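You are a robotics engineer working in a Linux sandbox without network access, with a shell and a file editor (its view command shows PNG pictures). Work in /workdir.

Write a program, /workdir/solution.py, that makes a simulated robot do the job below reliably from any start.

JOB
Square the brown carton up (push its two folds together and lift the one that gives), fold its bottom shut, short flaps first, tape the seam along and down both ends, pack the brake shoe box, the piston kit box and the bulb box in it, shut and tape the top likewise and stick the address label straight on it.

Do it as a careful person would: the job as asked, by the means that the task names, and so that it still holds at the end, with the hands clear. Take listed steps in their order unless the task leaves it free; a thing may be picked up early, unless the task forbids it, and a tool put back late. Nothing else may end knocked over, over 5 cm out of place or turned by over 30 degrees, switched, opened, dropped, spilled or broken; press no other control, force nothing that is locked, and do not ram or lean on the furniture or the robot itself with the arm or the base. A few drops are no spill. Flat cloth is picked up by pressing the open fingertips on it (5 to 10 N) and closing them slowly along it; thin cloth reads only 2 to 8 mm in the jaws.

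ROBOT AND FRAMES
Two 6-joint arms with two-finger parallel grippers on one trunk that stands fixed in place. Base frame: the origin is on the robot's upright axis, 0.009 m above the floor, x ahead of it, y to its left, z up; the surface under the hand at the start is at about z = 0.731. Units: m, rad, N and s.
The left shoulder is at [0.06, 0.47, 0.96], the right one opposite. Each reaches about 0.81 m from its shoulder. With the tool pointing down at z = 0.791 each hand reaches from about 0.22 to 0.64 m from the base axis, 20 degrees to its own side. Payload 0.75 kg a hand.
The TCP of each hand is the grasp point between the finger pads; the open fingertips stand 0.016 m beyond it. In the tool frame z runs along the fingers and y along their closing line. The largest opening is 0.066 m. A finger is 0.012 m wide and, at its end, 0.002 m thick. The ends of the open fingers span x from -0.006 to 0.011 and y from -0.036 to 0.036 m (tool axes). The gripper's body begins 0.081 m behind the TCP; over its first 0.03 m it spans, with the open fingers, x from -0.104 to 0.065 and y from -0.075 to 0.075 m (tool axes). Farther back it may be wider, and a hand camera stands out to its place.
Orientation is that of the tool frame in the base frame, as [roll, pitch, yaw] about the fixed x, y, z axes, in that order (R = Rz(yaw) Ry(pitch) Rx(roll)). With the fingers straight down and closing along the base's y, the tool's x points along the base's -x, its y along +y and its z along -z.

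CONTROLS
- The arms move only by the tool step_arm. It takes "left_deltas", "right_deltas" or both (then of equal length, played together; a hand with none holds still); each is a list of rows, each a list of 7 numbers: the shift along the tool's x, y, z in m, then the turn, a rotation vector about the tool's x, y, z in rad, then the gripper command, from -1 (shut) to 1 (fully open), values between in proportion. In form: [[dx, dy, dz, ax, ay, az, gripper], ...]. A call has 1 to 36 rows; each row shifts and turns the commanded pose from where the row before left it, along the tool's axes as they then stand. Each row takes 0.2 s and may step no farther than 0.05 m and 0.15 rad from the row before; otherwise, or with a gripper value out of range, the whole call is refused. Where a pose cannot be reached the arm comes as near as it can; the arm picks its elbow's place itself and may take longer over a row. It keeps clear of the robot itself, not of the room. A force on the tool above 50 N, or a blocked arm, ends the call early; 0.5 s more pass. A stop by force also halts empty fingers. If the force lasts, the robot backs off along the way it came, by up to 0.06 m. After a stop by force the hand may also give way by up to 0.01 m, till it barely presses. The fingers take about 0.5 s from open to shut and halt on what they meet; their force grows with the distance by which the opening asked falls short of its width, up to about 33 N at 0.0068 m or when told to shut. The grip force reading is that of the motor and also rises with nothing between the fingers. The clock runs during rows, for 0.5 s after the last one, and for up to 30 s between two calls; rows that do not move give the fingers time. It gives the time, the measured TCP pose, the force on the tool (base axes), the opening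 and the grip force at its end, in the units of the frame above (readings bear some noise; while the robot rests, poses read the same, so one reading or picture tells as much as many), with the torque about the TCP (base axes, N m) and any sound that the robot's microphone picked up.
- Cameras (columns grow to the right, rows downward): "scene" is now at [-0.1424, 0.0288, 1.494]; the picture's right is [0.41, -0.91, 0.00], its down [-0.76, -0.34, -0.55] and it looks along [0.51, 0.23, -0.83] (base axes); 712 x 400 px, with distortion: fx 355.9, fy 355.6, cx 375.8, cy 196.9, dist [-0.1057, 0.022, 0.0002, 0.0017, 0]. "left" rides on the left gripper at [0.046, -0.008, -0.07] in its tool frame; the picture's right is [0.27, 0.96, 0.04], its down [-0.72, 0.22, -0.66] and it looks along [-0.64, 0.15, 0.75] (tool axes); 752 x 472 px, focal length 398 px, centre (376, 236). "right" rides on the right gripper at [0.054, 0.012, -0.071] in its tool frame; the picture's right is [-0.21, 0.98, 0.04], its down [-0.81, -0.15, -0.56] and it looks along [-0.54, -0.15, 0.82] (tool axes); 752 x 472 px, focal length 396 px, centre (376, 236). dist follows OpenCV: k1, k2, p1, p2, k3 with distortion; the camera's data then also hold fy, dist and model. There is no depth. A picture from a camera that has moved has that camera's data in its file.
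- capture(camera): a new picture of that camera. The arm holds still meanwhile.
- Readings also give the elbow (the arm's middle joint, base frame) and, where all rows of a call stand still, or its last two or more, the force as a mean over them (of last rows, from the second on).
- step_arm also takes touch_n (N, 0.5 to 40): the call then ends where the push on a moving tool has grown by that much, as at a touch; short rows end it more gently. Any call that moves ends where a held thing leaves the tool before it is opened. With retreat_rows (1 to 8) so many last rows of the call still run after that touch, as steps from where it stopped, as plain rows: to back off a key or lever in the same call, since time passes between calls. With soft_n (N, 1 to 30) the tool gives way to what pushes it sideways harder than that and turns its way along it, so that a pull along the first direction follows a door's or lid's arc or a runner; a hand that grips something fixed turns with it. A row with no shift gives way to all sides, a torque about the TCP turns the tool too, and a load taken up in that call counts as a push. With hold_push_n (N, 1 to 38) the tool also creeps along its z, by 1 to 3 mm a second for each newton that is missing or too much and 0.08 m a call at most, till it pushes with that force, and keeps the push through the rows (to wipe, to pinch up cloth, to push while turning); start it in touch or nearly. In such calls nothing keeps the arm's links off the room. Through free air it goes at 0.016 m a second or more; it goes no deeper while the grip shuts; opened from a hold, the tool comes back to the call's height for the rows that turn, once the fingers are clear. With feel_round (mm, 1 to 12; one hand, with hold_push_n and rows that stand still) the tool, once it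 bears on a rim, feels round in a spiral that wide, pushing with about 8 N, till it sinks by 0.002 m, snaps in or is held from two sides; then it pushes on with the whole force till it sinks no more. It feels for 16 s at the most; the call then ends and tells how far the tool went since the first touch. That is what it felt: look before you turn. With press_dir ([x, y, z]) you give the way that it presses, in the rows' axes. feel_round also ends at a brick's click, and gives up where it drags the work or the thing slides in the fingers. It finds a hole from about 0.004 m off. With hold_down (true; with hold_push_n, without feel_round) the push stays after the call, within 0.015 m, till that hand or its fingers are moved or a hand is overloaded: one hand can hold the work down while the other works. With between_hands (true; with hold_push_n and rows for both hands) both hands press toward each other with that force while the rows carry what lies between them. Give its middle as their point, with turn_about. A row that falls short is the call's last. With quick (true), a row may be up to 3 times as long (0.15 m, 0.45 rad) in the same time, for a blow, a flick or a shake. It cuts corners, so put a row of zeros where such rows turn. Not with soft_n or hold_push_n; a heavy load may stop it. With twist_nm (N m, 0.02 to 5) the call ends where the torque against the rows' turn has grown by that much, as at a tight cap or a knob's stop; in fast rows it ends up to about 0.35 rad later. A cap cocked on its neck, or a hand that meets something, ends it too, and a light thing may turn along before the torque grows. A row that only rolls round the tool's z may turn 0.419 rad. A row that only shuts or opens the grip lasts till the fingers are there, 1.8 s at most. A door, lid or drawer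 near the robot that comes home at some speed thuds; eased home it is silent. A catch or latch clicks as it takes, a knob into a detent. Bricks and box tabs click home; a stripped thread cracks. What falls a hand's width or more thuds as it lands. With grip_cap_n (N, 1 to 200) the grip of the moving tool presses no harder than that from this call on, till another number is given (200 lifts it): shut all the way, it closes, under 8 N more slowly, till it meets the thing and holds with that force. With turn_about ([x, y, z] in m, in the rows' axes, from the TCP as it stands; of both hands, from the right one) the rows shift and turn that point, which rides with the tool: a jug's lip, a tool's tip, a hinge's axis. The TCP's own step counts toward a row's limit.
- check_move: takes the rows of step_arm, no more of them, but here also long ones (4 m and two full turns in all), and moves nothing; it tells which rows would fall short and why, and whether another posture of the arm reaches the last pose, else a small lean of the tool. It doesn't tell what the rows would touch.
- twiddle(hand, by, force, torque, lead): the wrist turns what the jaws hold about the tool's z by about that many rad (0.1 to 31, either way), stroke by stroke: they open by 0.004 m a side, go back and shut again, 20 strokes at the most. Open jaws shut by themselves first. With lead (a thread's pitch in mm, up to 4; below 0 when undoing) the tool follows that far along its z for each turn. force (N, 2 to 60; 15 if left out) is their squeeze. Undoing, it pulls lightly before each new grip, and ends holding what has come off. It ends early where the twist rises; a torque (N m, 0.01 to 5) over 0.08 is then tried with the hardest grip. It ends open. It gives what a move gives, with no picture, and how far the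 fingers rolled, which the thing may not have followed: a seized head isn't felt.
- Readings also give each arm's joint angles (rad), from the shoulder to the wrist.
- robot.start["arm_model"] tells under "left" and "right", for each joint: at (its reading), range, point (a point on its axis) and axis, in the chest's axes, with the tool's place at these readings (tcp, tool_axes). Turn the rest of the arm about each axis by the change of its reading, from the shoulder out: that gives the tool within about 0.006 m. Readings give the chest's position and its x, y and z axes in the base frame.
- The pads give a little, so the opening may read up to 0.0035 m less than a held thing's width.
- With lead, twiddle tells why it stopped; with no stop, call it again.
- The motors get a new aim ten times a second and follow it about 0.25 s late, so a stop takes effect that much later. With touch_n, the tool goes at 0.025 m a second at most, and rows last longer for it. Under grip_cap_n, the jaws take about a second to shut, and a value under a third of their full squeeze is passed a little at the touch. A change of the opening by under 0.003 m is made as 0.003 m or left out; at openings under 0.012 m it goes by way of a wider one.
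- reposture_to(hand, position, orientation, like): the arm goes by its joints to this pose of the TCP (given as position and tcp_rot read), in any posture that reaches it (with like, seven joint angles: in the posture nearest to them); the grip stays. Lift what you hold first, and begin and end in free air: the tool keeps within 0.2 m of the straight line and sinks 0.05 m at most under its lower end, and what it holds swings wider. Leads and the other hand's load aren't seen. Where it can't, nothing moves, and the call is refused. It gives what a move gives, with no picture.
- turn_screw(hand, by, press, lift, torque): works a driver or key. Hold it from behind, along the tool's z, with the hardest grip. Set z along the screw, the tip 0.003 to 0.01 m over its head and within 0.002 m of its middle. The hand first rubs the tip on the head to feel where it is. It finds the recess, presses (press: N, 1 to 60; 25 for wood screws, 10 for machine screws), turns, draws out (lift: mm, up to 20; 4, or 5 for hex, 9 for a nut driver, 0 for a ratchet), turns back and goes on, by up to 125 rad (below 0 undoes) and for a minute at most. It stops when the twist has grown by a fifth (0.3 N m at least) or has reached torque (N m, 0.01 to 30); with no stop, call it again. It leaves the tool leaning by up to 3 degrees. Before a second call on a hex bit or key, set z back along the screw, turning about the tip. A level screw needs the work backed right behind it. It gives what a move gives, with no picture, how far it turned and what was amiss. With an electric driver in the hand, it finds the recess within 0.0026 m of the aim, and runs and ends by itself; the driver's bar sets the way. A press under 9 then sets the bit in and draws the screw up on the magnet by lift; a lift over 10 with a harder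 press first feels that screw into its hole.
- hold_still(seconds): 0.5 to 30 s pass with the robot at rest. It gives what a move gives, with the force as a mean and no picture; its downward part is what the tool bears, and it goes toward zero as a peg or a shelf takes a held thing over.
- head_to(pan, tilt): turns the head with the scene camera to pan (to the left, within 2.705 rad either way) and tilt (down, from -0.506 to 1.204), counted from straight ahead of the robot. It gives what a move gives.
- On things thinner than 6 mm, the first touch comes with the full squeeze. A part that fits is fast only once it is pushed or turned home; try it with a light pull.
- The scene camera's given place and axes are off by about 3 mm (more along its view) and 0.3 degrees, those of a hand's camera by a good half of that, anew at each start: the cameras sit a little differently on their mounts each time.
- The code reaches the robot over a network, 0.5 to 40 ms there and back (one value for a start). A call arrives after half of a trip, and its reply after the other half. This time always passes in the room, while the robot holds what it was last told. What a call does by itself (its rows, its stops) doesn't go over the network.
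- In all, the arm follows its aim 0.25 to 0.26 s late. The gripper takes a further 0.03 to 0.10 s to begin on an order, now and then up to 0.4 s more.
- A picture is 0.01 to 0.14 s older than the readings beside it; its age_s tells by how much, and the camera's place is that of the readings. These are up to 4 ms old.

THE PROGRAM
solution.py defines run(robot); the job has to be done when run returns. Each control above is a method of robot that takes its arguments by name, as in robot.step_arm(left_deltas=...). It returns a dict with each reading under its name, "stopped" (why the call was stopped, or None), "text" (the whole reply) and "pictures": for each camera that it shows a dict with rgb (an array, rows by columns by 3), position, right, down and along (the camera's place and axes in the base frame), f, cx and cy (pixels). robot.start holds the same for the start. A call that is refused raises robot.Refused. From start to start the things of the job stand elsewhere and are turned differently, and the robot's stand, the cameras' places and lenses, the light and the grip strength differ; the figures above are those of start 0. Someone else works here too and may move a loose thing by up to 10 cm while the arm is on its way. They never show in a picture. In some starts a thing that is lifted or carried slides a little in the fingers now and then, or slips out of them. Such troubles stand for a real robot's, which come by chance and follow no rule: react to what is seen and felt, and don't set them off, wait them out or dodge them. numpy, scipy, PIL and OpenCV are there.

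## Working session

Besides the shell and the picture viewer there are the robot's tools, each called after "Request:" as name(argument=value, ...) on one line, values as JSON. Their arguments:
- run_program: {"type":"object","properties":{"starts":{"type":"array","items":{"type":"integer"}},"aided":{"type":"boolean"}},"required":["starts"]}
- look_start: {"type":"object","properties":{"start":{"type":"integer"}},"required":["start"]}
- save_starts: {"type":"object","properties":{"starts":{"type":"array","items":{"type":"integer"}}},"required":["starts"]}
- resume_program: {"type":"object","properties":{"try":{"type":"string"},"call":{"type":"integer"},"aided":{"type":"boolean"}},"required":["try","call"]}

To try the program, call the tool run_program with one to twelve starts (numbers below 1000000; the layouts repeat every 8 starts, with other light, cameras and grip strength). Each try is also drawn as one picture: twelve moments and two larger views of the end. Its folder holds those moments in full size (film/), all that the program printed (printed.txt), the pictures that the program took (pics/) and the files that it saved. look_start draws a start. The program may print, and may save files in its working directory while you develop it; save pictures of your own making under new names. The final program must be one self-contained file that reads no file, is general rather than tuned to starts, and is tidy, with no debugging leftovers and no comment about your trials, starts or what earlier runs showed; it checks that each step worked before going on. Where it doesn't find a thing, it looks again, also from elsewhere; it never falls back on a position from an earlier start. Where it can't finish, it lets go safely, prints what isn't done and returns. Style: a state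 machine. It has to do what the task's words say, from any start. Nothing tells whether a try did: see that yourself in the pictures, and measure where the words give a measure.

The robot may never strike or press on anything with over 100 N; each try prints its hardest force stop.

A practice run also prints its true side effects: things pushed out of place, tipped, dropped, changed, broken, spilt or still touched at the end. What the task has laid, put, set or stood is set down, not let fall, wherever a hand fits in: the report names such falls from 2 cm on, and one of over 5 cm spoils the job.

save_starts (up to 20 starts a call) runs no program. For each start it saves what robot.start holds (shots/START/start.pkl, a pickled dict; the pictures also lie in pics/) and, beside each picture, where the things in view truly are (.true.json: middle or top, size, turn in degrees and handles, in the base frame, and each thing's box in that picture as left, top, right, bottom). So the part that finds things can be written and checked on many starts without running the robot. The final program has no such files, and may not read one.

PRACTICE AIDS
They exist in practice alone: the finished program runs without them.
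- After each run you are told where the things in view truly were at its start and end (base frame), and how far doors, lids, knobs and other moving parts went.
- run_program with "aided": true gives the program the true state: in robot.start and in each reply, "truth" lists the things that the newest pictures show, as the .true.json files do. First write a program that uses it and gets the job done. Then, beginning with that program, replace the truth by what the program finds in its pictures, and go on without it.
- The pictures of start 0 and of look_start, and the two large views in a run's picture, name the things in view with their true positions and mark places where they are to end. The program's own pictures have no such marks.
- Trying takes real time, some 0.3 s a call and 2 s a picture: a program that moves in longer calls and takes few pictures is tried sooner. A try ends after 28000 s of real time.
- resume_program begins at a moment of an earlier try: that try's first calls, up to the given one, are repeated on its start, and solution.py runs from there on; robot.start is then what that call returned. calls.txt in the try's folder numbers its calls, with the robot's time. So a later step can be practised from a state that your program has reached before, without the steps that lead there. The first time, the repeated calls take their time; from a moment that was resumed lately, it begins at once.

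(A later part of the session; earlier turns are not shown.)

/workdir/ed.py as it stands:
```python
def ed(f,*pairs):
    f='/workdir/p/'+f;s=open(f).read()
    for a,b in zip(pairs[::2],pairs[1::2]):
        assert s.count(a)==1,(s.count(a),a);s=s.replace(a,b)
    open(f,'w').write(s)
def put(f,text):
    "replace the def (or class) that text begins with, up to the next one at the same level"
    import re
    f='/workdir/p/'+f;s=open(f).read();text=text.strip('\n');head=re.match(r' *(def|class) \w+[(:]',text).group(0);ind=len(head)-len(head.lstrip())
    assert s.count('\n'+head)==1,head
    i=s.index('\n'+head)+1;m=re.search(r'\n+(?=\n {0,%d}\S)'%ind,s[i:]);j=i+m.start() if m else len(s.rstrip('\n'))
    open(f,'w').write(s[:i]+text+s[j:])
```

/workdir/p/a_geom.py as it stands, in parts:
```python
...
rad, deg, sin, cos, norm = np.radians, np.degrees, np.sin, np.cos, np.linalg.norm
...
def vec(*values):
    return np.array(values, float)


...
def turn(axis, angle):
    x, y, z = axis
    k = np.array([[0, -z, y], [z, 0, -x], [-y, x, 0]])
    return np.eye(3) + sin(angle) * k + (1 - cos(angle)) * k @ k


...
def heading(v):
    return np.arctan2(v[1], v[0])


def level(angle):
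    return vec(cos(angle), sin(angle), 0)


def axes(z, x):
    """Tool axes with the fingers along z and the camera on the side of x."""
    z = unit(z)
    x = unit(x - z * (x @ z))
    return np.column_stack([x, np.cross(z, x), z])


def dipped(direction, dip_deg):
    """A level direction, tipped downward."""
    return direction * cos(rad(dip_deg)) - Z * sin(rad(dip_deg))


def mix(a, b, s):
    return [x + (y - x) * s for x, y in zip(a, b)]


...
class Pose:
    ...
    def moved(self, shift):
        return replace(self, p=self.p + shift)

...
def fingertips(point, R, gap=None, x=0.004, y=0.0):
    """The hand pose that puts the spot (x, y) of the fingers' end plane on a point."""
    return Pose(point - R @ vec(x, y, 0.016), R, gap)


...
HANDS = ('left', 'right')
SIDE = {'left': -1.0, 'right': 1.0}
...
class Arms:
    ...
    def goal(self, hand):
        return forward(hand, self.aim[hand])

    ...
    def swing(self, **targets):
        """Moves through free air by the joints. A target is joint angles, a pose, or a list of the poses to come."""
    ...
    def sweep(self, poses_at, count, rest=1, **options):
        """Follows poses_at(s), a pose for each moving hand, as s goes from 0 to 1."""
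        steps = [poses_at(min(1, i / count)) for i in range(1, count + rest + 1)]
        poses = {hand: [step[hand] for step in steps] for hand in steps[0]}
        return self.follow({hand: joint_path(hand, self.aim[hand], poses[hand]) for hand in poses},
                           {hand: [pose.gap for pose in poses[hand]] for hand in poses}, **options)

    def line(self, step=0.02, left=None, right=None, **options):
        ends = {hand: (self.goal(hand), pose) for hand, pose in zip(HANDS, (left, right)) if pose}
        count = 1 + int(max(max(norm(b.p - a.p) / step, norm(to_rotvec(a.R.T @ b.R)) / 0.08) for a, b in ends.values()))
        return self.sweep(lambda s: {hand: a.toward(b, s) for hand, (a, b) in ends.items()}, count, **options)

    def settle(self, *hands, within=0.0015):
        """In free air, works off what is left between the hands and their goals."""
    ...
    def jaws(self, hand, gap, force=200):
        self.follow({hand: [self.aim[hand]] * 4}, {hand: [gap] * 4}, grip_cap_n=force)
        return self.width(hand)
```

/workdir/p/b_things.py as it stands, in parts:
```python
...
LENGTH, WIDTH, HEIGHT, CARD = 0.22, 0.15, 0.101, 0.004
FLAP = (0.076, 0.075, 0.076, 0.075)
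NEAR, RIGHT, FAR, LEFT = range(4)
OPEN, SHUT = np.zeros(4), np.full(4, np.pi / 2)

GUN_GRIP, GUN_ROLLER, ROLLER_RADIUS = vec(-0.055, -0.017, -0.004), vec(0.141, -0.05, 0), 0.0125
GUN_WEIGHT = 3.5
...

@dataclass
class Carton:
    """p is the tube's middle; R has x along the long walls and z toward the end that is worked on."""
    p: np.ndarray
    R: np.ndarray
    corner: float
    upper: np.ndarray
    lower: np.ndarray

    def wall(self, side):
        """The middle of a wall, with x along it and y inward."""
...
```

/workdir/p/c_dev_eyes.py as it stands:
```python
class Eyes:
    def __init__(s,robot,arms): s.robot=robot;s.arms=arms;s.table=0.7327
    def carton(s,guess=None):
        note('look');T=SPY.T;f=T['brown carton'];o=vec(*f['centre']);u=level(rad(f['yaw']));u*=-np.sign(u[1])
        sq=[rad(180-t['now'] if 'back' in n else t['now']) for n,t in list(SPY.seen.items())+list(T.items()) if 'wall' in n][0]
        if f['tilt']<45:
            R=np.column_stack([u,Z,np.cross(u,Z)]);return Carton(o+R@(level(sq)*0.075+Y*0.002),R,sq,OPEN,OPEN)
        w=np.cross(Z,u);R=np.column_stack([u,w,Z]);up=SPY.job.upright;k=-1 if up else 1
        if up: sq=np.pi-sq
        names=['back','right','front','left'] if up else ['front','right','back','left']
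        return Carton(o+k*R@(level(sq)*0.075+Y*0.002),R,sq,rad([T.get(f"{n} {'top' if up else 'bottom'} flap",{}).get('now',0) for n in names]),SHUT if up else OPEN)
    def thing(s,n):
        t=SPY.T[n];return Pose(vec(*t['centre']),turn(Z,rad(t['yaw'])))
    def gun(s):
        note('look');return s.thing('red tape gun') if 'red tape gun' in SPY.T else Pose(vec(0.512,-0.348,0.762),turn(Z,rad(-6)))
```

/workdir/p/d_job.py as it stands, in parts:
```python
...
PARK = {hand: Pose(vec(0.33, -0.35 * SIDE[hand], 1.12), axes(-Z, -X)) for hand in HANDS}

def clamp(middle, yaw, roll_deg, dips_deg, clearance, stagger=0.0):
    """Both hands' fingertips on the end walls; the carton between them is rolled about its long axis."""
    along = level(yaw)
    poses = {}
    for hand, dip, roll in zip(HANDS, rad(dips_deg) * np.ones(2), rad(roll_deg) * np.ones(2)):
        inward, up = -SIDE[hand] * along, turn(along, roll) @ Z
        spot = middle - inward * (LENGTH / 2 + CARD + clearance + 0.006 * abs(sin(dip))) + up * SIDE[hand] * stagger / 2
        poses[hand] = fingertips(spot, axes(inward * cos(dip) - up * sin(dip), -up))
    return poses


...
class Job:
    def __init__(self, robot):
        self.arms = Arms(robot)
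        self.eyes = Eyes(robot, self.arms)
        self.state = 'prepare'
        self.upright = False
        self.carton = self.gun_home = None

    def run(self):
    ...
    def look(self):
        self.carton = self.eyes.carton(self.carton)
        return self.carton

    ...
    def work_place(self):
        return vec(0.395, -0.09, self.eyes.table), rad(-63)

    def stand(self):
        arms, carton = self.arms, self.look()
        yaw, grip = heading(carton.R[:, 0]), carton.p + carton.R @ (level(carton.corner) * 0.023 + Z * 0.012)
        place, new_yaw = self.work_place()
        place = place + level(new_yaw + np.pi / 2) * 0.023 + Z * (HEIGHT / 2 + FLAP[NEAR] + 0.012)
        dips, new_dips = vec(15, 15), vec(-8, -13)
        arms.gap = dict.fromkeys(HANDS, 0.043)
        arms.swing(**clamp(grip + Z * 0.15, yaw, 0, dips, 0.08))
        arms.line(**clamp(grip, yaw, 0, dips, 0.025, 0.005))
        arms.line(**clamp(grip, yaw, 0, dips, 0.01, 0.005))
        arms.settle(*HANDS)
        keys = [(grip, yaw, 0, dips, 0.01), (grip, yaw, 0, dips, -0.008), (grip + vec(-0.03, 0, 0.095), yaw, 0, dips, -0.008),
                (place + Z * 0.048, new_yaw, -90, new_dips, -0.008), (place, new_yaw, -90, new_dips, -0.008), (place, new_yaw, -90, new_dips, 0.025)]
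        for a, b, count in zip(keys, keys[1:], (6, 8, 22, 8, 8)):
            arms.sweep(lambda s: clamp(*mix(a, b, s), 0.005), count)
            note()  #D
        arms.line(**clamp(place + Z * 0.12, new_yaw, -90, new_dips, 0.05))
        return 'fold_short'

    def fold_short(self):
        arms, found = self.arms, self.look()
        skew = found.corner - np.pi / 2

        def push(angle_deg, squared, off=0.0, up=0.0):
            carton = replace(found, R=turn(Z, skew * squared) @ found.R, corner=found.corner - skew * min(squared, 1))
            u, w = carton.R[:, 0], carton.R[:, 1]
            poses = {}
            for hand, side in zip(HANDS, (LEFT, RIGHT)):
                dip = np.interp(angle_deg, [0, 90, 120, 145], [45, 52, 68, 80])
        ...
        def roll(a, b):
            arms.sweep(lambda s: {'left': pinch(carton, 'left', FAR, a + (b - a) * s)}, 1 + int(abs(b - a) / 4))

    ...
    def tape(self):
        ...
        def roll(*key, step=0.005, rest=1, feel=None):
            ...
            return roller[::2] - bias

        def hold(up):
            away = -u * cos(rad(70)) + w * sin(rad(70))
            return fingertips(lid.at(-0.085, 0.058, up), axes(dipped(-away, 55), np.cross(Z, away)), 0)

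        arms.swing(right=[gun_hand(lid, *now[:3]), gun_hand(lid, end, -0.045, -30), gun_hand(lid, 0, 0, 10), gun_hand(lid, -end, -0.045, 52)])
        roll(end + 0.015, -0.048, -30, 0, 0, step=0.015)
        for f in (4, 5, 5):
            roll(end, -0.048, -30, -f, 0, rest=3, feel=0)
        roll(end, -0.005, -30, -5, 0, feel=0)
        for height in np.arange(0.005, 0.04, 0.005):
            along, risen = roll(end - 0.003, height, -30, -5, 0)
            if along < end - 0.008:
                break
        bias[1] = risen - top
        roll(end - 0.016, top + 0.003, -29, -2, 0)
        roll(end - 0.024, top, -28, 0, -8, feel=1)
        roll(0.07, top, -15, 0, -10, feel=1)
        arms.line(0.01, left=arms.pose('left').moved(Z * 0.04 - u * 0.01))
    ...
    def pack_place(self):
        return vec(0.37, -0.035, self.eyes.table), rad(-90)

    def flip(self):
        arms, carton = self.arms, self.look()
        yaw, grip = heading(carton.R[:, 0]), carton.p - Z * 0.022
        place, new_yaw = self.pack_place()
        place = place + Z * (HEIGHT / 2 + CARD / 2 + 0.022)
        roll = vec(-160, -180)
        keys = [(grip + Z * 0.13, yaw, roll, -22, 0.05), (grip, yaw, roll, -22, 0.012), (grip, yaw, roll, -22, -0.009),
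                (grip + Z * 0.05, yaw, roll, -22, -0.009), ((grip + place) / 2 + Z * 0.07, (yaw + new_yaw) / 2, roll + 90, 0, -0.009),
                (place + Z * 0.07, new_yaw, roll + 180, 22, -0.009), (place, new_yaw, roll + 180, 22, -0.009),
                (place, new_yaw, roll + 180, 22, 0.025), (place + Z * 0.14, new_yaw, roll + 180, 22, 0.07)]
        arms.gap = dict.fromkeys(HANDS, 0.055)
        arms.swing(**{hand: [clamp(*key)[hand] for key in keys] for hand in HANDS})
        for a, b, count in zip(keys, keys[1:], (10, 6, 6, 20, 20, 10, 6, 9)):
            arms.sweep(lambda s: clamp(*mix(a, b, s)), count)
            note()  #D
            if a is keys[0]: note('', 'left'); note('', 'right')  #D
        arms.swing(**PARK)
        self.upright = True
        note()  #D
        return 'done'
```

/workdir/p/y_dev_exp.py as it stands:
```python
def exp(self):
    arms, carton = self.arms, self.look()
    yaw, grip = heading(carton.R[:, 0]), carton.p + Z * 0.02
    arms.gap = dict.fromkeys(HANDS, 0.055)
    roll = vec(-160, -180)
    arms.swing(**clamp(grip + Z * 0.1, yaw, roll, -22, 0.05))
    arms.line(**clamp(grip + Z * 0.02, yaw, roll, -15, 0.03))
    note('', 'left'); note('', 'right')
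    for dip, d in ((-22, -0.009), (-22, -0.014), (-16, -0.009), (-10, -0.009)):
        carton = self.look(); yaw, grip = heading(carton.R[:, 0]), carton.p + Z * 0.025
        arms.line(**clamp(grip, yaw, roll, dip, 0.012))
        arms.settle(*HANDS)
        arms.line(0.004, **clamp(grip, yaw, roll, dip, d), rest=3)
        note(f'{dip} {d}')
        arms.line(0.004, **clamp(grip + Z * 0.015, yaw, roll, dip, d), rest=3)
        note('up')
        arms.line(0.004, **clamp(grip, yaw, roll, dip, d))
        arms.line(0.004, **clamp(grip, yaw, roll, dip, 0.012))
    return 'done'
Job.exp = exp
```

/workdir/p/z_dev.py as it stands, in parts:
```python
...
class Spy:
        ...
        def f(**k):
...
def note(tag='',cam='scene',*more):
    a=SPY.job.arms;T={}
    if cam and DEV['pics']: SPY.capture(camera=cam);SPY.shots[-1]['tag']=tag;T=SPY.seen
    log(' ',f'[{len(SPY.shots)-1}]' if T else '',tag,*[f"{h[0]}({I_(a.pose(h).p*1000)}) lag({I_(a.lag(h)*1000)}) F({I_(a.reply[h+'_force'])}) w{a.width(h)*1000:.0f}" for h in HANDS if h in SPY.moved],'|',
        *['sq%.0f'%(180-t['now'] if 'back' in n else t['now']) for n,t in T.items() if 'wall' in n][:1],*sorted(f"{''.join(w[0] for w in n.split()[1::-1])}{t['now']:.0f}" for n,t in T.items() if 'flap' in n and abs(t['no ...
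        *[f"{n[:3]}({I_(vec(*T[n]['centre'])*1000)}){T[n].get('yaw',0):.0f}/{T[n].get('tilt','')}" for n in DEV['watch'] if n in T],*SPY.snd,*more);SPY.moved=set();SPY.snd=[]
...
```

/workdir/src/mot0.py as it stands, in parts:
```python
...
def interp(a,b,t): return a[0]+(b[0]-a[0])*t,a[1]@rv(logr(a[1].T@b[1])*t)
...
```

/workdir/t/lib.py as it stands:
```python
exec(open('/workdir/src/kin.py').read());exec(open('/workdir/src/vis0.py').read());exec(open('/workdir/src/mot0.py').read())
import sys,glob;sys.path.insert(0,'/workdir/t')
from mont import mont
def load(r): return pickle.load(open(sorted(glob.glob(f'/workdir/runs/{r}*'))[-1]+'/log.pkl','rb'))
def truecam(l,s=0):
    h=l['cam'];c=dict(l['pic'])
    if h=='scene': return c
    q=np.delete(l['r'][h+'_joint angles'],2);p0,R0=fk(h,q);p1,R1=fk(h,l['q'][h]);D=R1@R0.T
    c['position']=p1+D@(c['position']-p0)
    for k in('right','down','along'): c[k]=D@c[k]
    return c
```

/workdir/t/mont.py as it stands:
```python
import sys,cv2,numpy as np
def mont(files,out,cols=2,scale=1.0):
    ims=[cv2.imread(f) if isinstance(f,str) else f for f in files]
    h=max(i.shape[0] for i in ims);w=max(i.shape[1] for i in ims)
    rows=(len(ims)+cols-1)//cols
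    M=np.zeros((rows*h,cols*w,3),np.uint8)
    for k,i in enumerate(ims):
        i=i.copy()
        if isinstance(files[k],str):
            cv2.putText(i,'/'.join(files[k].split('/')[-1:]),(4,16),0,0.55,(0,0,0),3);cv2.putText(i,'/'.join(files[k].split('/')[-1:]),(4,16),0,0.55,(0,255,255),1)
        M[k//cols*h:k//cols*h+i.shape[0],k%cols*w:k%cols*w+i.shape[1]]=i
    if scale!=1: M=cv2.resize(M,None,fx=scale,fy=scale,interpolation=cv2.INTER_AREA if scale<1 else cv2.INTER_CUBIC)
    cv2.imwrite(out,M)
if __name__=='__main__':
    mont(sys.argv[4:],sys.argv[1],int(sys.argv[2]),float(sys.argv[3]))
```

Request:
resume_program(try="066_start3", call=174, aided=true)

```text
start 3: the program ran to its end; ended at 334 s after 47 calls; force stops 0; side effects: pa gun is still touched; picture: runs/067_start3/film.png
truly, at the start (base frame, m): brown carton middle [0.428, 0.043, 0.735], turned -87.0 degrees; brake shoe box middle [0.302, 0.265, 0.755], turned -77.0 degrees; brown carton inside top [0.383, 0.041, 0.811], turned -87.0 degrees; piston kit box middle [0.388, 0.317, 0.757], turned -77.0 degrees; bulb box middle [0.465, 0.276, 0.753], turned -92.0 degrees; address label middle [0.573, 0.283, 0.808], turned -82.0 degrees; label feeder middle [0.598, 0.287, 0.77], turned -82.0 degrees; brown carton left bottom flap middle [0.341, 0.074, 0.741], turned to 0.0 degrees (shut 90.0, open 0.0); brown carton front bottom flap middle [0.339, 0.038, 0.735], turned to 0.0 degrees (shut 90.0, open 0.0); brown carton back bottom flap middle [0.348, -0.111, 0.744], turned to 0.0 degrees (shut 90.0, open 0.0); brown carton left wall middle [0.426, 0.078, 0.741], turned to 2.0 degrees (shut 90.0, open 0.0); brown carton back wall middle [0.436, -0.106, 0.744],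 turned to 178.0 degrees (shut 90.0, open 0.0); brown carton left top flap middle [0.511, 0.083, 0.741], turned to 0.0 degrees (shut 90.0, open 0.0); brown carton front top flap middle [0.517, 0.048, 0.735], turned to 0.0 degrees (shut 90.0, open 0.0); brown carton back top flap middle [0.525, -0.101, 0.744], turned to 0.0 degrees (shut 90.0, open 0.0)
truly, at the end (base frame, m): brown carton middle [0.335, -0.152, 0.859], turned -54.0 degrees; brake shoe box middle [0.302, 0.265, 0.755], turned -77.0 degrees; brown carton inside top [0.397, -0.107, 0.904], turned -54.0 degrees; piston kit box middle [0.388, 0.317, 0.757], turned -77.0 degrees; bulb box middle [0.465, 0.276, 0.753], turned -92.0 degrees; address label middle [0.573, 0.283, 0.808], turned -82.0 degrees; brown carton right wall middle [0.465, -0.2, 0.859], turned to 87.4 degrees (shut 90.0, open 0.0); brown carton left wall middle [0.334, -0.019, 0.859], turned to 87.4 degrees (shut 90.0, open 0.0); brown carton right bottom flap middle [0.444, -0.168, 0.906], turned to 89.9 degrees (shut 90.0, open 0.0); brown carton left bottom flap middle [0.355, -0.051, 0.906], turned to 89.9 degrees (shut 90.0, open 0.0); brown carton right top flap middle [0.465, -0.2, 0.774], turned to 0.0 degrees (shut 90.0, open 0.0); brown carton left top flap middle [0.334, -0.019, 0.774], turned to 0.0 degrees (shut 90.0, open 0.0); brown carton back bottom flap middle [0.432, -0.089, 0.91], turned to 90.2 degrees (shut 90.0, open 0.0); brown carton front bottom flap middle [0.366, -0.129, 0.91], turned to 90.2 degrees (shut 90.0, open 0.0); brown carton back wall middle [0.463, -0.067, 0.859], turned to 92.6 degrees (shut 90.0, open 0.0); red tape gun middle [0.51, -0.351, 0.762], turned -7.0 degrees
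truly, parts that move: brown carton left bottom flap turns from 90 (shut) to 0 (open) degrees: 0 at the start, 0 to 136.6 on the way, 89.9 at the end; brown carton front bottom flap turns from 90 (shut) to 0 (open) degrees: 0 at the start, 0 to 90.3 on the way, 90.2 at the end; brown carton back bottom flap turns from 90 (shut) to 0 (open) degrees: 0 at the start, 0 to 90.3 on the way, 90.2 at the end; brown carton left wall turns from 90 (shut) to 0 (open) degrees: 2 at the start, 2 to 89.6 on the way, 87.4 at the end; brown carton back wall turns from 90 (shut) to 0 (open) degrees: 178 at the start, 90.4 to 178 on the way, 92.6 at the end; brown carton left top flap turns from 90 (shut) to 0 (open) degrees: 0 at the start, 0 to 0 on the way, 0 at the end; brown carton front top flap turns from 90 (shut) to 0 (open) degrees: 0 at the start, 0 to 7.1 on the way, 1.3 at the end; brown carton back top flap turns from 90 (shut) to 0 (open) degrees: 0 at the start, -0.8 to 5.8 on the way, 1.2 at the end
```

```bash
cd /workdir && ./L | cut -c1-220 | sed 's/bb90 bf90 bl90//'; python3 t/v.py -i=1,2 -n 2 -s 0.8
```

```text
== 0 exp call 174 t=280
  [0] look | sq88  br90 bro(323,-129,859)-61/90
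  [1]  l(313,48,899) lag(0,-1,0) F(-3,5,4) w55 r(470,-236,903) lag(0,0,-3) F(1,-1,2) w55 | sq88  bro(323,-129,859)-61/90
  [2]  | sq88  br90 bro(323,-129,859)-61/90
  [3] look | sq88  br90 bro(323,-129,859)-61/90
  [4] -22 -0.009 l(329,19,879) lag(2,-6,7) F(-10,18,2) w55 r(458,-212,886) lag(-6,9,0) F(17,-7,-5) w55 | sq88  br90 bro(326,-132,859)-59/90
  [5] up l(330,18,891) lag(2,-5,10) F(-7,13,-7) w55 r(458,-213,901) lag(-6,10,1) F(7,-8,-5) w55 | sq88  br90 bro(326,-133,860)-59/90
  [6] look l(322,32,886) lag(-1,-1,1) F(5,-7,-5) w55 r(462,-220,892) lag(0,-1,-6) F(-10,-1,4) w55 | sq87  br90 bro(328,-134,859)-59/90
  [7] -22 -0.014 l(329,9,876) lag(5,-5,11) F(-15,26,3) w55 r(467,-217,881) lag(-11,18,5) F(22,-14,-4) w55 | sq88  br90 bro(329,-143,860)-58/90
  [8] up l(329,9,886) lag(5,-5,15) F(-10,18,-7) w55 r(466,-217,895) lag(-9,18,7) F(9,-15,-5) w55 | sq88  br90 bro(329,-143,861)-58/90
  [9] look l(321,25,886) lag(-1,2,0) F(4,-6,-5) w55 r(470,-221,887) lag(0,-1,0) F(-12,-1,2) w55 | sq87  br90 bro(332,-145,859)-56/90
  [10] -16 -0.009 l(325,0,884) lag(4,-3,1) F(-14,22,8) w54 r(475,-218,880) lag(-8,11,5) F(23,-7,-5) w55 | sq87  br90 bro(335,-149,859)-55/90
  [11] up l(325,1,888) lag(4,-4,11) F(-5,3,-8) w55 r(474,-219,891) lag(-7,12,9) F(11,-8,-5) w55 | sq87  br90 bro(334,-150,867)-55/90
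  [12] look l(318,15,883) lag(-1,-1,2) F(4,-8,-7) w55 r(478,-224,884) lag(0,-1,0) F(-13,0,3) w55 | sq87  br90 bro(335,-148,859)-55/90
  [13] -10 -0.009 l(326,-5,883) lag(4,-1,0) F(-16,26,10) w54 r(480,-220,883) lag(-10,13,0) F(23,-10,-1) w55 | sq88  br90 bro(338,-154,859)-54/90
  [14] up l(326,-3,887) lag(4,-3,11) F(-3,2,-8) w55 r(479,-220,892) lag(-9,13,6) F(20,-7,-6) w55 | sq87  br90 bro(337,-154,867)-54/91
== 1 done call 221 t=334
```

View /workdir/t/a.png

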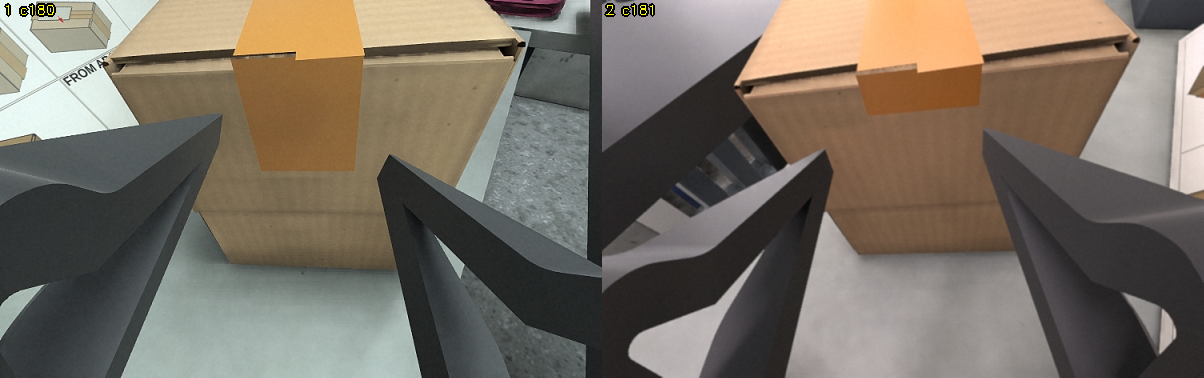

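```bash
cd /workdir
for r in 055 062 063 064 065 066; do echo == $r; ./L $r | grep -A8 -m1 '== . tape' | sed 's/|.*bro/ bro/' | cut -c1-190 | tail -7; done
```

```text
== 055
  [1] 142,-48,-30,0,0 r(570,-290,1018) lag(3,-1,5) F(2,0,0) w22 | sq90 bb90 bf90 bl90 br90 tf6 roller 138,-2,-45 e 4,-5,-5,22,9,-19
  [2] 126,-48,-30,-4,0 r(562,-282,1013) lag(-2,9,9) F(14,-4,-9) w22 | sq90 bb90 bf90 bl90 br90 tf7 rip roller 126,-4,-51 e 22,-12,-3,21,1,15
  [3] 126,-48,-30,-5,0 r(561,-281,1014) lag(-3,10,8) F(13,-3,-10) w22 | sq90 bb90 bf90 bl90 br90 tf7 roller 125,-4,-50 e 24,-10,-2,21,1,22
  [4] 126,-48,-30,-5,0 r(561,-281,1014) lag(-3,10,8) F(13,-5,-10) w22 | sq90 bb90 bf90 bl90 br90 tf7 roller 125,-4,-50 e 26,-11,0,23,1,20
  [5] 126,-5,-30,-5,0 r(560,-278,1053) lag(-2,7,13) F(4,-4,-13) w22 | sq90 bb90 bf90 bl90 br90 tf7 rip roller 123,-3,-11 e 19,-18,-7,20,8,34
  [6] 124,5,-30,-5,0 r(557,-276,1064) lag(-3,9,12) F(7,-4,-10) w22 | sq90 bb90 bf90 bl90 br90 tf7 roller 120,-4,-1 e 25,-16,-4,28,7,30
  [7] 124,10,-30,-5,0 r(555,-273,1074) lag(-1,6,6) F(4,-3,-8) w22 | sq90 bb90 bf90 bl90 br90 tf7 rip roller 111,-2,15 e 18,-7,-6,20,11,-5
== 062
  [8] 142,-48,-30,0,0 r(577,-279,1019) lag(3,0,4) F(0,0,1) w22  bro(333,-140,859)-46/90 roller 141,-1,-46 e -1,4,-12,3,-7,9
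  [9] 126,-48,-30,-4,0 r(569,-269,1011) lag(-3,8,11) F(14,-2,-10) w22  bro(333,-140,859)-46/90 roller 128,-2,-54 e 16,-15,-7,1,-1,44
  [10] 126,-48,-30,-5,0 r(569,-268,1011) lag(-3,8,10) F(-4,-4,-4) w22  bro(333,-140,859)-46/90 roller 128,-2,-54 e 16,-13,-7,3,-4,53
  [11] 126,-48,-30,-5,0 r(569,-268,1011) lag(-3,8,10) F(-4,-5,-3) w22  bro(333,-140,859)-46/90 roller 128,-2,-54 e 16,-12,-7,3,-5,53
  [12] 126,-5,-30,-5,0 r(569,-268,1051) lag(-3,7,14) F(3,-2,-12) w22  bro(333,-140,859)-46/90 rip roller 128,-3,-13 e 15,-14,-6,16,-14,45
  [13] 124,5,-30,-5,0 r(567,-267,1061) lag(-4,9,14) F(5,-3,-12) w22  bro(333,-140,859)-46/90 rip roller 127,-3,-5 e 18,-18,-9,8,-1,62
  [14] 124,10,-30,-5,0 r(566,-265,1073) lag(-3,7,8) F(3,-3,-9) w22  bro(333,-140,859)-46/90 rip roller 121,-1,10 e 15,-9,-4,11,-2,26
== 063
  [1] 142,-48,-30,0,0 r(577,-278,1020) lag(2,0,3) F(1,-1,1) w22  bro(333,-140,859)-46/90 red(560,-272,964)130/92 roller 141,-1,-45 e -1,4,-10,5,-7,5
  [2] 126,-48,-30,-4,0 r(569,-269,1010) lag(-3,8,11) F(13,-4,-8) w22  bro(333,-140,859)-46/90 red(551,-263,954)131/91 roller 128,-2,-54 e 16,-16,-7,1,-1,44
  [3] 126,-48,-30,-5,0 r(569,-268,1011) lag(-3,8,11) F(-4,-4,-4) w22  bro(333,-140,859)-46/90 red(551,-262,954)132/91 roller 128,-3,-55 e 16,-13,-7,5,-6,52
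  [4] 126,-48,-30,-5,0 r(569,-268,1011) lag(-3,8,11) F(-4,-4,-3) w22  bro(333,-140,859)-46/90 red(551,-262,954)132/91 roller 128,-3,-55 e 16,-13,-7,5,-6,52
  [5] 126,-5,-30,-5,0 r(569,-268,1052) lag(-3,7,13) F(4,-2,-11) w22  bro(333,-140,859)-46/90 red(550,-261,996)133/91 rip roller 128,-3,-13 e 15,-14,-6,14,-10,49
  [6] 124,5,-30,-5,0 r(568,-266,1063) lag(-4,8,13) F(5,-5,-11) w22  bro(333,-140,859)-46/90 red(550,-260,1006)132/91 rip roller 127,-2,-3 e 16,-14,-5,12,-12,56
  [7] 124,10,-30,-5,0 r(567,-265,1072) lag(-3,7,9) F(4,-2,-9) w22  bro(333,-140,859)-46/90 red(548,-258,1016)131/91 rip roller 120,-1,10 e 13,-8,-7,4,-7,26
== 064
== 065
== 066
  [26] 142,-48,-30,0,0 r(525,-328,1018) lag(1,-1,4) F(1,-1,2) w22  bro(323,-130,859)-61/90 roller 142,0,-48 e 0,-3,-5,7,-3,6
  [27] 126,-48,-30,-4,0 r(518,-316,1013) lag(-2,7,9) F(11,-3,-8) w22  bro(323,-130,859)-61/90 roller 128,-2,-52 e 17,-12,-4,4,-5,33
  [28] 126,-48,-30,-5,0 r(518,-315,1013) lag(-1,7,9) F(2,-2,-4) w22  bro(323,-130,859)-61/90 roller 127,-3,-53 e 15,-11,-6,3,-6,44
  [29] 126,-48,-30,-5,0 r(518,-316,1013) lag(-2,8,8) F(6,-5,-7) w22  bro(323,-130,859)-61/90 roller 127,-2,-52 e 15,-11,-5,-1,-5,42
  [30] 126,-5,-30,-5,0 r(516,-314,1053) lag(0,5,12) F(2,-4,-13) w22  bro(323,-130,859)-61/90 roller 126,-4,-13 e 12,-11,-12,7,-7,50
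  [31] 124,5,-30,-5,0 r(516,-312,1063) lag(-2,6,12) F(4,-6,-12) w22  bro(323,-130,859)-61/90 rip roller 124,-3,-3 e 12,-12,-10,-3,-12,56
  [32] 124,10,-30,-5,0 r(514,-309,1073) lag(0,4,7) F(4,-2,-10) w22  bro(323,-130,859)-61/90 rip roller 119,-2,9 e 7,-4,-7,3,-11,37
```

```bash
cd /workdir && rm p/y_dev_exp.py && cat ed.py t/dry2.py && cat t/hand.py | head -40 && python3 - <<'E'
import json
for n in (3,):
    for t in json.load(open(f'shots/{n}/pics/000_scene.true.json')):
        if 'flap' not in t['name'] and 'wall' not in t['name']: print(t)
E
```

```text
def ed(f,*pairs):
    f='/workdir/p/'+f;s=open(f).read()
    for a,b in zip(pairs[::2],pairs[1::2]):
        assert s.count(a)==1,(s.count(a),a);s=s.replace(a,b)
    open(f,'w').write(s)
def put(f,text):
    "replace the def (or class) that text begins with, up to the next one at the same level"
    import re
    f='/workdir/p/'+f;s=open(f).read();text=text.strip('\n');head=re.match(r' *(def|class) \w+[(:]',text).group(0);ind=len(head)-len(head.lstrip())
    assert s.count('\n'+head)==1,head
    i=s.index('\n'+head)+1;m=re.search(r'\n+(?=\n {0,%d}\S)'%ind,s[i:]);j=i+m.start() if m else len(s.rstrip('\n'))
    open(f,'w').write(s[:i]+text+s[j:])
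# offline kinematic dry run of solution.py (dev build). dry2.py [START]
import sys,os,json,pickle,glob,numpy as np
ns={'__name__':'sol'};import types;m=types.ModuleType('sol');sys.modules['sol']=m;ns=m.__dict__
exec(compile(open('/workdir/solution.py').read(),'/workdir/solution.py','exec'),ns);from sol import *
class Mock:
    class Refused(Exception): pass
    def __init__(s,st):
        s.start=pickle.load(open(f'/workdir/shots/{st}/start.pkl','rb'));s.truth=[t for f in glob.glob(f'/workdir/shots/{st}/pics/*.true.json') for t in json.load(open(f))['things']]
        for p in s.start['pictures'].values(): p['rgb']=p['rgb'][:2,:2]
        if DEV['saved']: s.start.update(pickle.load(open('/tmp/reply.pkl','rb')));s.truth=[]
        s.q={h:np.delete(s.start[h+'_joint angles'],2) for h in HANDS};s.g={h:s.start[h+'_gripper_width'] for h in HANDS};s.cmd=None;s.said=set()
        s.cmd={h:forward(h,s.q[h]) for h in HANDS}
        if DEV['saved']: s.cmd=rich(pickle.loads(base64.b64decode(DEV['saved']))[1])['sent']
    def rep(s):
        r=dict(s.start,stopped=None,text='time_s',truth=s.truth);a=m.SPY.job.arms
        for h in HANDS: r[h+'_joint angles']=list(np.insert(a.aim[h]-a.offset[h],2,0));r[h+'_gripper_width']=s.g[h]
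        return r
    def step_arm(s,**k):
        for h in HANDS:
            rows=k.get(h+'_deltas',[]);assert len(rows)<=36;bad=None
            for i,r in enumerate(rows):
                r=np.array(r);P=s.cmd[h];P=s.cmd[h]=Pose(P.at(*r[:3]),P.R@from_rotvec(r[3:6]));q=joint_path(h,s.q[h],[P])[0]
                if joint_room(q)<0.02 or np.abs(q-s.q[h]).max()>0.4 or (spare_reach(h,P)<0.012 and m.SPY.n>3): bad=(i,deg(q).round(),round(spare_reach(h,P),3))
                s.q[h]=q;s.g[h]=0.033*(r[6]+1)
            if bad: print(m.SPY.job.state,'call',m.SPY.n+1,h,'limit/jump',*bad)
        if '-v' in sys.argv: print(m.SPY.job.state,m.SPY.n+1,*[f'{h[0]} {I_(deg(s.q[h]))}' for h in HANDS if h+'_deltas' in k])
        return s.rep()
    def reposture_to(s,hand,like,**k):
        s.q[hand]=np.delete(like,2);s.cmd[hand]=forward(hand,s.q[hand]);return s.rep()
    def __getattr__(s,n): return lambda **k:s.rep()
real=Eyes.carton
def ideal(s,guess=None):
    j=m.SPY.job;st=j.state
    if st=='square': return real(s)
    if st=='stand': return Carton(vec(0.433,-0.03,0.811),guess.R,rad(83),OPEN,OPEN)
    p,yaw=j.pack_place() if st in('spread','pack','shift') else j.work_place()
    up={'fold_short':[0,70,0,70],'fold_long':[0,73,0,73],'press_flaps':[0,86,38,86],'spread':[0]*4,'pack':[0]*4,'shift':[0]*4}.get(st,[90]*4)
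    return Carton(p+Z*(0.0525 if j.upright else 0.1265),turn(Z,yaw),np.pi/2,rad(up),SHUT if j.upright else OPEN)
Eyes.carton=ideal
os.makedirs('/tmp/dry',exist_ok=True);os.chdir('/tmp/dry')
if os.path.exists('log.txt'): os.remove('log.txt')
run(Mock(3));t=open('log.txt').read();print(t[-700:] if 'Error' in t or 'Trouble' in t else 'dry ok',m.SPY.n)
exec(open('/workdir/t/lib.py').read())
import itertools
def hand_parts(op):
    P={}
    for s in (1,-1):
        V=[]
        for z,x0,x1,t in((16,-2,10,2),(-30,-17,24,20),(-52,-25,30,24),(-79,-17,24,24)):
            V+=[(x,s*(op*500+y),z) for x in(x0,x1) for y in(0,t)]
        P['f+' if s>0 else 'f-']=np.array(V)/1000
    bx=lambda lo,hi: slab(np.zeros(3),np.eye(3),lo,hi)/1000
    P['rail']=bx((-17,-75,-104),(24,75,-79));P['cam']=bx((24,-18,-95),(65,22,-73));P['wrist']=bx((-38,-27,-215),(27,27,-95))
    P['block']=np.array([(x,y,z) for x,z in((-100,-98),(-117,-126),(-74,-146),(-60,-120),(-38,-120),(-38,-140)) for y in(-25,25)])/1000
    return P
from scipy.spatial import ConvexHull
def dense(V,step=0.004):
    H=ConvexHull(V);out=[]
    for a,b,c in V[H.simplices]:
        n=int(max(np.linalg.norm(b-a),np.linalg.norm(c-a),np.linalg.norm(c-b))/step)+1
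        out+=[a+(b-a)*i/n+(c-a)*j/n for i in range(n+1) for j in range(n+1-i)]
    out=np.array(out);_,i=np.unique(np.round(out/step*2).astype(int),axis=0,return_index=True);return np.vstack([V,out[i]])
_c={}
def hand_pts(pose,op):
    k=round(op,3)
    if k not in _c: _c[k]={n:dense(V) for n,V in hand_parts(op).items()}
    return {n:pose[0]+V@pose[1].T for n,V in _c[k].items()}
def sdf(B,P):
    c=B.mean(0);E=np.array([B[4]-B[0],B[2]-B[0],B[1]-B[0]]);n=np.linalg.norm(E,axis=1);q=np.abs((P-c)@(E/n[:,None]).T)-n/2
    return (np.linalg.norm(np.maximum(q,0),axis=1)+np.minimum(q.max(1),0)).min()
def panels(c,u,ang):
    w=np.cross(Z,u);P=carton_parts(c-w*0.075-Z*0.0505,np.column_stack([u,w,Z]),np.pi/2,top=rad(ang))
    return {n+k:P[3*i+j] for i,n in enumerate('NRFL') for k,j in(('wall',0),('flap',2))}
def margin(h,P):
    best=-99
    for f in(0,1):
        q=ik(h,*P,f)
        if q is not None: best=max(best,np.degrees(min((q-QLO).min(),(QHI-q).min())))
    return best
def pathmargin(h,Ps):
    out=[]
    for f in(0,1):Traceback (most recent call last):
  File "<stdin>", line 4, in <module>
TypeError: string indices must be integers, not 'str'
```

```bash
cd /workdir && python3 - <<'E'
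import json,glob
for n in range(8):
    T={t['name']:t for f in glob.glob(f'shots/{n}/pics/*.true.json')+glob.glob(f'shots/{n+8}/pics/*.true.json') for t in json.load(open(f))['things']}
    print(n,*[f"{k[:3]}{k[-3:]}({','.join(str(round(x*1000)) for x in t['centre'])}){t['yaw']:.0f}" for k,t in T.items() if 'flap' not in k and 'wall' not in k and 'inside' not in k])
print([t for k,t in T.items() if 'label' in k or 'brake' in k])
E
```

```text
0 broton(451,-77,733)-102 brabox(369,165,751)-101 pisbox(481,194,752)-119 bulbox(538,120,749)-104 addbel(648,126,806)-102 labder(674,120,769)-102 redgun(403,-457,760)-69 carlet(722,-213,864)-102
1 brabox(297,317,769)-70 pisbox(380,297,770)-79 bulbox(448,305,767)-91 addbel(546,308,824)-106 labder(571,301,786)-106 carlet(689,-20,881)-89 redgun(474,-348,777)41
2 broton(442,-44,735)-92 brabox(481,220,755)-77 pisbox(571,183,756)-102 bulbox(650,227,753)-93 addbel(742,218,809)-97 labder(767,215,771)-97
3 broton(428,43,735)-87 brabox(302,265,755)-77 pisbox(388,317,757)-77 bulbox(465,276,753)-92 addbel(573,283,808)-82 labder(598,287,770)-82 carlet(701,-19,866)-90
4 broton(413,-99,747)-83 brabox(404,141,767)-93 pisbox(570,72,769)48 bulbox(506,171,765)95 addbel(685,166,820)-104 redgun(387,-441,774)-45 carlet(744,-191,878)-105
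5 broton(446,-56,748)-101 brabox(664,99,766)97 pisbox(432,139,768)97 bulbox(569,195,764)-89 addbel(741,217,822)-128 redgun(481,-432,776)28 carlet(795,-138,879)-98
6 broton(451,-105,737)-105 brabox(476,147,758)62 pisbox(391,169,759)65 bulbox(555,93,756)-115 addbel(657,89,810)-105 redgun(411,-478,764)-29 carlet(716,-252,868)-105 labder(682,83,773)-105
7 broton(450,-102,735)-104 brabox(383,111,753)-89 pisbox(535,115,755)61 bulbox(459,134,751)67 addbel(654,95,808)-104 carlet(716,-246,866)-104 redgun(411,-495,762)-112 labder(679,88,771)-104
[{'name': 'brake shoe box', 'centre': [0.383, 0.111, 0.753], 'size': [0.11, 0.053, 0.04], 'yaw': -89.0, 'tilt': 0, 'foot_top_z': [0.733, 0.773], 'box': [249, 10, 401, 129]}, {'name': 'address label', 'centre': [0.654, 0.095, 0.808], 'size': [0.076, 0.114, 0.0], 'yaw': -104.0, 'tilt': 0, 'foot_top_z': [0.808, 0.809], 'box': [191, 280, 298, 369]}, {'name': 'label feeder', 'centre': [0.679, 0.088, 0.771], 'size': [0.12, 0.118, 0.075], 'yaw': -104.0, 'tilt': 0, 'foot_top_z': [0.733, 0.808], 'box': [167, 248, 312, 384]}]
```

```bash
cd /workdir && PYTHONPATH=. python3 - <<'E'
from ed import *
put('d_job.py','''
    def stand(self):
        self.carry(*self.work_place(), STANDING, (0, -90), ((15, 15), (-8, -13)), (0.023, 0.012))
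        return 'fold_short'

    def carry(self, place, new_yaw, height, rolls, dips, above):
        """Takes the carton between both hands, turns it and sets it down with its middle at that height.

        The hands' rolls and dips and the grip's height above the middle are given for the beginning and the end."""
        arms, carton = self.arms, self.look()
        yaw, quarter = heading(carton.R[:, 0]), rad(rolls[1] - rolls[0])
        change = turn(Z, new_yaw - yaw) @ turn(level(yaw), quarter)
        lever = Z * above[0] + change[2] * above[1]
        start, end = carton.p + lever, place + Z * height + change @ lever
        top = self.eyes.table + (0.19 if quarter else height + sum(above) + 0.025)
        first, last = (yaw, rolls[0], vec(*dips[0])), (new_yaw, rolls[1], vec(*dips[1]))
        keys = [(start, *first, 0.01), (start, *first, -0.009), (vec(*start[:2], top), *first, -0.009),
                (vec(*end[:2], top), *last, -0.009), (end, *last, -0.009), (end, *last, 0.02)]
        arms.gap = dict.fromkeys(HANDS, 0.043)
        arms.swing(**{hand: [clamp(*key)[hand] for key in [(start + Z * 0.1, *first, 0.04)] + keys] for hand in HANDS})
        arms.line(**clamp(*keys[0]))
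        arms.settle(*HANDS)
        for a, b, count in zip(keys, keys[1:], (6, 8, 22, 10, 7)):
            arms.sweep(lambda s: clamp(*mix(a, b, s)), count)
            note()  #D
        arms.line(**clamp(end + Z * 0.1, *last, 0.04))
        self.carton = replace(carton, p=place + Z * height, R=change @ carton.R)
''')
put('d_job.py','''
    def flip(self):
        (a, yaw), (b, new_yaw) = self.work_place(), self.pack_place()
        self.carry((a + b) / 2, (yaw + new_yaw) / 2, LYING, (60, -30), ((22, 22), (22, 22)), (0, 0.025))
        return 'set_upright'

    def set_upright(self):
        self.carry(*self.pack_place(), UPRIGHT, (60, -30), ((22, 22), (22, 22)), (0.028, 0.018))
        self.upright = True
        self.arms.swing(**PARK)
        return 'pick_box'

    def pick_box(self):
        arms = self.arms
        box = min((self.eyes.box(name) for name in BOXES if name not in self.packed), key=lambda box: box.p[0])
        along = box.R[:, 0] * -np.sign(box.R[1, 0])
        beyond = max(0, box.size[0] / 2 - 0.036)
        grip = fingertips(box.p + along * beyond + Z * (box.size[2] / 2 - 0.02), axes(dipped(along, 65), -along), box.size[1] + 0.016, x=0)
        arms.swing(left=grip.moved(Z * 0.2))
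        arms.line(left=grip.moved(Z * 0.035))
        arms.settle('left')
        note('above', 'left')  #D
        arms.line(0.006, left=grip)
        arms.jaws('left', 0, 15)
        note('grip')  #D
        self.held = box.name, box.size, beyond
        arms.line(0.008, left=arms.goal('left').moved(Z * 0.05))
        note('lifted')  #D
        arms.line(left=arms.goal('left').moved(Z * 0.17))
        return 'place_box'

    def place_box(self):
        arms, carton = self.arms, self.look()
        name, size, beyond = self.held
        u, w, slot = carton.R[:, 0], carton.R[:, 1], (1, -1, 0)[len(self.packed)]
        floor = carton.p - Z * (HEIGHT / 2 - CARD * 1.5)

        def above(height):
            lean = rad(np.interp(height, [0.07, 0.18], [18, 8])) * slot
            spot = floor + u * slot * 0.059 + w * 0.026 + Z * (height + size[2] - 0.02 + abs(sin(lean)) * size[1] / 2)
            return fingertips(spot, turn(w, -lean) @ axes(dipped(w, 65), -w), x=0)

        arms.swing(left=above(0.21))
        arms.settle('left', within=0.002)
        note('over')  #D
        arms.sweep(lambda s: {'left': above(0.21 - 0.17 * s)}, 14)
        note('in')  #D
        arms.line(0.005, left=above(0), rest=3)
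        note('down')  #D
        arms.jaws('left', size[1] + 0.01)
        note('open')  #D
        arms.sweep(lambda s: {'left': above(0.2 * s)}, 16)
        note('out')  #D
        self.packed.append(name)
        return 'pick_box' if len(self.packed) < len(BOXES) else 'shift'

    def shift(self):
        self.arms.swing(**PARK)
        self.carry(*self.work_place(), UPRIGHT, (0, 0), ((22, 22), (22, 22)), (0.022, 0))
        return 'fold_short'
''')
ed('d_job.py',"clearance, stagger=0.0):","clearance):"," + up * SIDE[hand] * stagger / 2","",
 "        self.carton = self.gun_home = None\n","        self.carton = self.gun_home = self.held = None\n        self.packed = []\n",
 """        for f in (4, 5, 5):
            roll(end, -0.048, -30, -f, 0, rest=3, feel=0)
        roll(end, -0.005, -30, -5, 0, feel=0)
""","""        arms.heard = ''
        for force in (4, 5, 6, 7, 8, 9, 10):
            roll(end, -0.048, -30, -force, 0, rest=3, feel=0)
            if 'rip' in arms.heard:
                break
        roll(end, -0.048, -30, -force - 1, 0)
        roll(end, -0.005, -30, -force - 1, 0, feel=0)
""")
ed('b_things.py',"GUN_GRIP, GUN_ROLLER,","LYING, STANDING, UPRIGHT = WIDTH / 2 + CARD, HEIGHT / 2 + FLAP[NEAR], (HEIGHT + CARD) / 2\nBOXES = ('brake shoe box', 'piston kit box', 'bulb box')\n\nGUN_GRIP, GUN_ROLLER,",
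 "@dataclass\nclass Carton:","@dataclass\nclass Box:\n    name: str\n    p: np.ndarray\n    R: np.ndarray\n    size: np.ndarray\n\n\n@dataclass\nclass Carton:")
ed('c_dev_eyes.py',"        w=np.cross(Z,u);R=np.column_stack([u,w,Z]);up","""        if f['tilt']>135:
            R=np.column_stack([u,-Z,np.cross(u,-Z)]);return Carton(o+R@(level(sq)*0.075+Y*0.002),R,sq,SHUT,OPEN)
        w=np.cross(Z,u);R=np.column_stack([u,w,Z]);up""",
 "    def gun(s):","""    def box(s,n):
        t=SPY.T[n];return Box(n,vec(*t['centre']),turn(Z,rad(t['yaw'])),vec(*t['size']))
    def gun(s):""")
E
sed -i "s/if st in('spread','pack','shift')/if st in('pick_box','place_box','shift')/; s/'spread':\[0\]\*4,'pack':/'place_box':/; s/    if st=='stand'/    if st=='set_upright': return guess\n    if st=='stand'/" t/dry2.py
./mk2 -r 066 -i 7 -stop fold_short -w 'brown carton,brake shoe box,piston kit box,bulb box' && python3 t/dry2.py
```

```text
resume 066_start3 call 174 flip
EXCEPTION
       ~~~~~~~^^
  File "/workdir/solution.py", line 408, in run
    self.state = getattr(self, self.state)()
                 ~~~~~~~~~~~~~~~~~~~~~~~~~^^
  File "/workdir/solution.py", line 710, in place_box
    arms.swing(left=above(0.21))
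    ~~~~~~~~~~^^^^^^^^^^^^^^^^^^
  File "/workdir/solution.py", line 257, in swing
    target = best_posture(hand, target)
  File "/workdir/solution.py", line 160, in best_posture
    return max(postures(hand, poses[0]), key=merit)
               ~~~~~~~~^^^^^^^^^^^^^^^^
  File "/workdir/solution.py", line 132, in postures
    raise Trouble(f'the {hand} hand cannot reach {pose.p.round(3)}')
sol.Trouble: the left hand cannot reach [ 0.389 -0.092  0.994]

 218
```

```bash
cd /workdir && PYTHONPATH=. python3 - <<'E'
from ed import *
ed('d_job.py',"            lean = rad(np.interp(height, [0.07, 0.18], [18, 8])) * slot\n","            lean, aside = rad(18) * slot, slot * np.interp(height, [0.02, 0.17], [0.059, 0.02])\n","u * slot * 0.059 + w","u * aside + w")
E
./mk2 -r 066 -i 7 -stop fold_short -w 'brown carton,brake shoe box,piston kit box,bulb box' && python3 t/dry2.py
```

```text
resume 066_start3 call 174 flip
EXCEPTION
       ~~~~~~~^^
  File "/workdir/solution.py", line 408, in run
    self.state = getattr(self, self.state)()
                 ~~~~~~~~~~~~~~~~~~~~~~~~~^^
  File "/workdir/solution.py", line 710, in place_box
    arms.swing(left=above(0.21))
    ~~~~~~~~~~^^^^^^^^^^^^^^^^^^
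  File "/workdir/solution.py", line 257, in swing
    target = best_posture(hand, target)
  File "/workdir/solution.py", line 160, in best_posture
    return max(postures(hand, poses[0]), key=merit)
               ~~~~~~~~^^^^^^^^^^^^^^^^
  File "/workdir/solution.py", line 132, in postures
    raise Trouble(f'the {hand} hand cannot reach {pose.p.round(3)}')
sol.Trouble: the left hand cannot reach [ 0.389 -0.019  1.002]

 237
```

```bash
cd /workdir && PYTHONPATH=. python3 - <<'E'
from ed import *
ed('d_job.py',"            lean, aside = rad(18) * slot, slot * np.interp(height, [0.02, 0.17], [0.059, 0.02])\n","            lean, aside = mix((rad(12), 0), (rad(18) * slot, 0.059 * slot), np.interp(height, [0.06, 0.18], [1, 0]))\n")
E
./mk2 -r 066 -i 7 -stop fold_short -w 'brown carton,brake shoe box,piston kit box,bulb box' && python3 t/dry2.py
```

```text
resume 066_start3 call 174 flip
dry ok 282
```

Request:
resume_program(try="066_start3", call=174, aided=true)

```text
start 3: the program ran to its end; ended at 353 s after 47 calls; force stops 2, the hardest at 50 N; side effects: none; picture: runs/068_start3/film.png
truly, at the start (base frame, m): brown carton middle [0.428, 0.043, 0.735], turned -87.0 degrees; brake shoe box middle [0.302, 0.265, 0.755], turned -77.0 degrees; brown carton inside top [0.383, 0.041, 0.811], turned -87.0 degrees; piston kit box middle [0.388, 0.317, 0.757], turned -77.0 degrees; bulb box middle [0.465, 0.276, 0.753], turned -92.0 degrees; address label middle [0.573, 0.283, 0.808], turned -82.0 degrees; label feeder middle [0.598, 0.287, 0.77], turned -82.0 degrees; brown carton left bottom flap middle [0.341, 0.074, 0.741], turned to 0.0 degrees (shut 90.0, open 0.0); brown carton front bottom flap middle [0.339, 0.038,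 0.735], turned to 0.0 degrees (shut 90.0, open 0.0); brown carton back bottom flap middle [0.348, -0.111, 0.744], turned to 0.0 degrees (shut 90.0, open 0.0); brown carton left wall middle [0.426, 0.078, 0.741], turned to 2.0 degrees (shut 90.0, open 0.0); brown carton back wall middle [0.436, -0.106, 0.744], turned to 178.0 degrees (shut 90.0, open 0.0); brown carton left top flap middle [0.511, 0.083, 0.741], turned to 0.0 degrees (shut 90.0, open 0.0); brown carton front top flap middle [0.517, 0.048, 0.735], turned to 0.0 degrees (shut 90.0, open 0.0); brown carton back top flap middle [0.525, -0.101, 0.744], turned to 0.0 degrees (shut 90.0, open 0.0)
truly, at the end (base frame, m): brown carton middle [0.183, -0.033, 0.854], turned -90.0 degrees; brake shoe box middle [0.302, 0.265, 0.755], turned -77.0 degrees; brown carton inside top [0.259, -0.033, 0.901], turned -90.0 degrees; piston kit box middle [0.388, 0.317, 0.757], turned -77.0 degrees; bulb box middle [0.465, 0.276, 0.753], turned -92.0 degrees; address label middle [0.573, 0.283, 0.808], turned -82.0 degrees; brown carton right bottom flap middle [0.26, -0.11, 0.903], turned to 89.9 degrees (shut 90.0, open 0.0); brown carton right wall middle [0.26, -0.149, 0.857], turned to 87.4 degrees (shut 90.0, open 0.0); brown carton back bottom flap middle [0.297, -0.04, 0.908], turned to 90.2 degrees (shut 90.0, open 0.0); brown carton left wall middle [0.261, 0.075, 0.856], turned to 87.4 degrees (shut 90.0, open 0.0); brown carton left bottom flap middle [0.257, 0.037, 0.903], turned to 89.9 degrees (shut 90.0, open 0.0); brown carton front bottom flap middle [0.22, -0.033, 0.905], turned to 90.2 degrees (shut 90.0, open 0.0); brown carton back wall middle [0.337, -0.04, 0.859], turned to 92.6 degrees (shut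 90.0, open 0.0); red tape gun middle [0.513, -0.352, 0.762], turned -6.0 degrees
truly, parts that move: brown carton left bottom flap turns from 90 (shut) to 0 (open) degrees: 0 at the start, 0 to 90 on the way, 89.9 at the end; brown carton front bottom flap turns from 90 (shut) to 0 (open) degrees: 0 at the start, 0 to 90.3 on the way, 90.2 at the end; brown carton back bottom flap turns from 90 (shut) to 0 (open) degrees: 0 at the start, 0 to 90.3 on the way, 90.2 at the end; brown carton left wall turns from 90 (shut) to 0 (open) degrees: 2 at the start, 2 to 87.5 on the way, 87.4 at the end; brown carton back wall turns from 90 (shut) to 0 (open) degrees: 178 at the start, 92.5 to 178 on the way, 92.6 at the end; brown carton left top flap turns from 90 (shut) to 0 (open) degrees: 0 at the start, 0 to 0.3 on the way, 0.3 at the end; brown carton front top flap turns from 90 (shut) to 0 (open) degrees: 0 at the start, -5.7 to 0.7 on the way, -1.2 at the end; brown carton back top flap turns from 90 (shut) to 0 (open) degrees: 0 at the start, 0 to 9.9 on the way, 5.6 at the end
EXCEPTION
```

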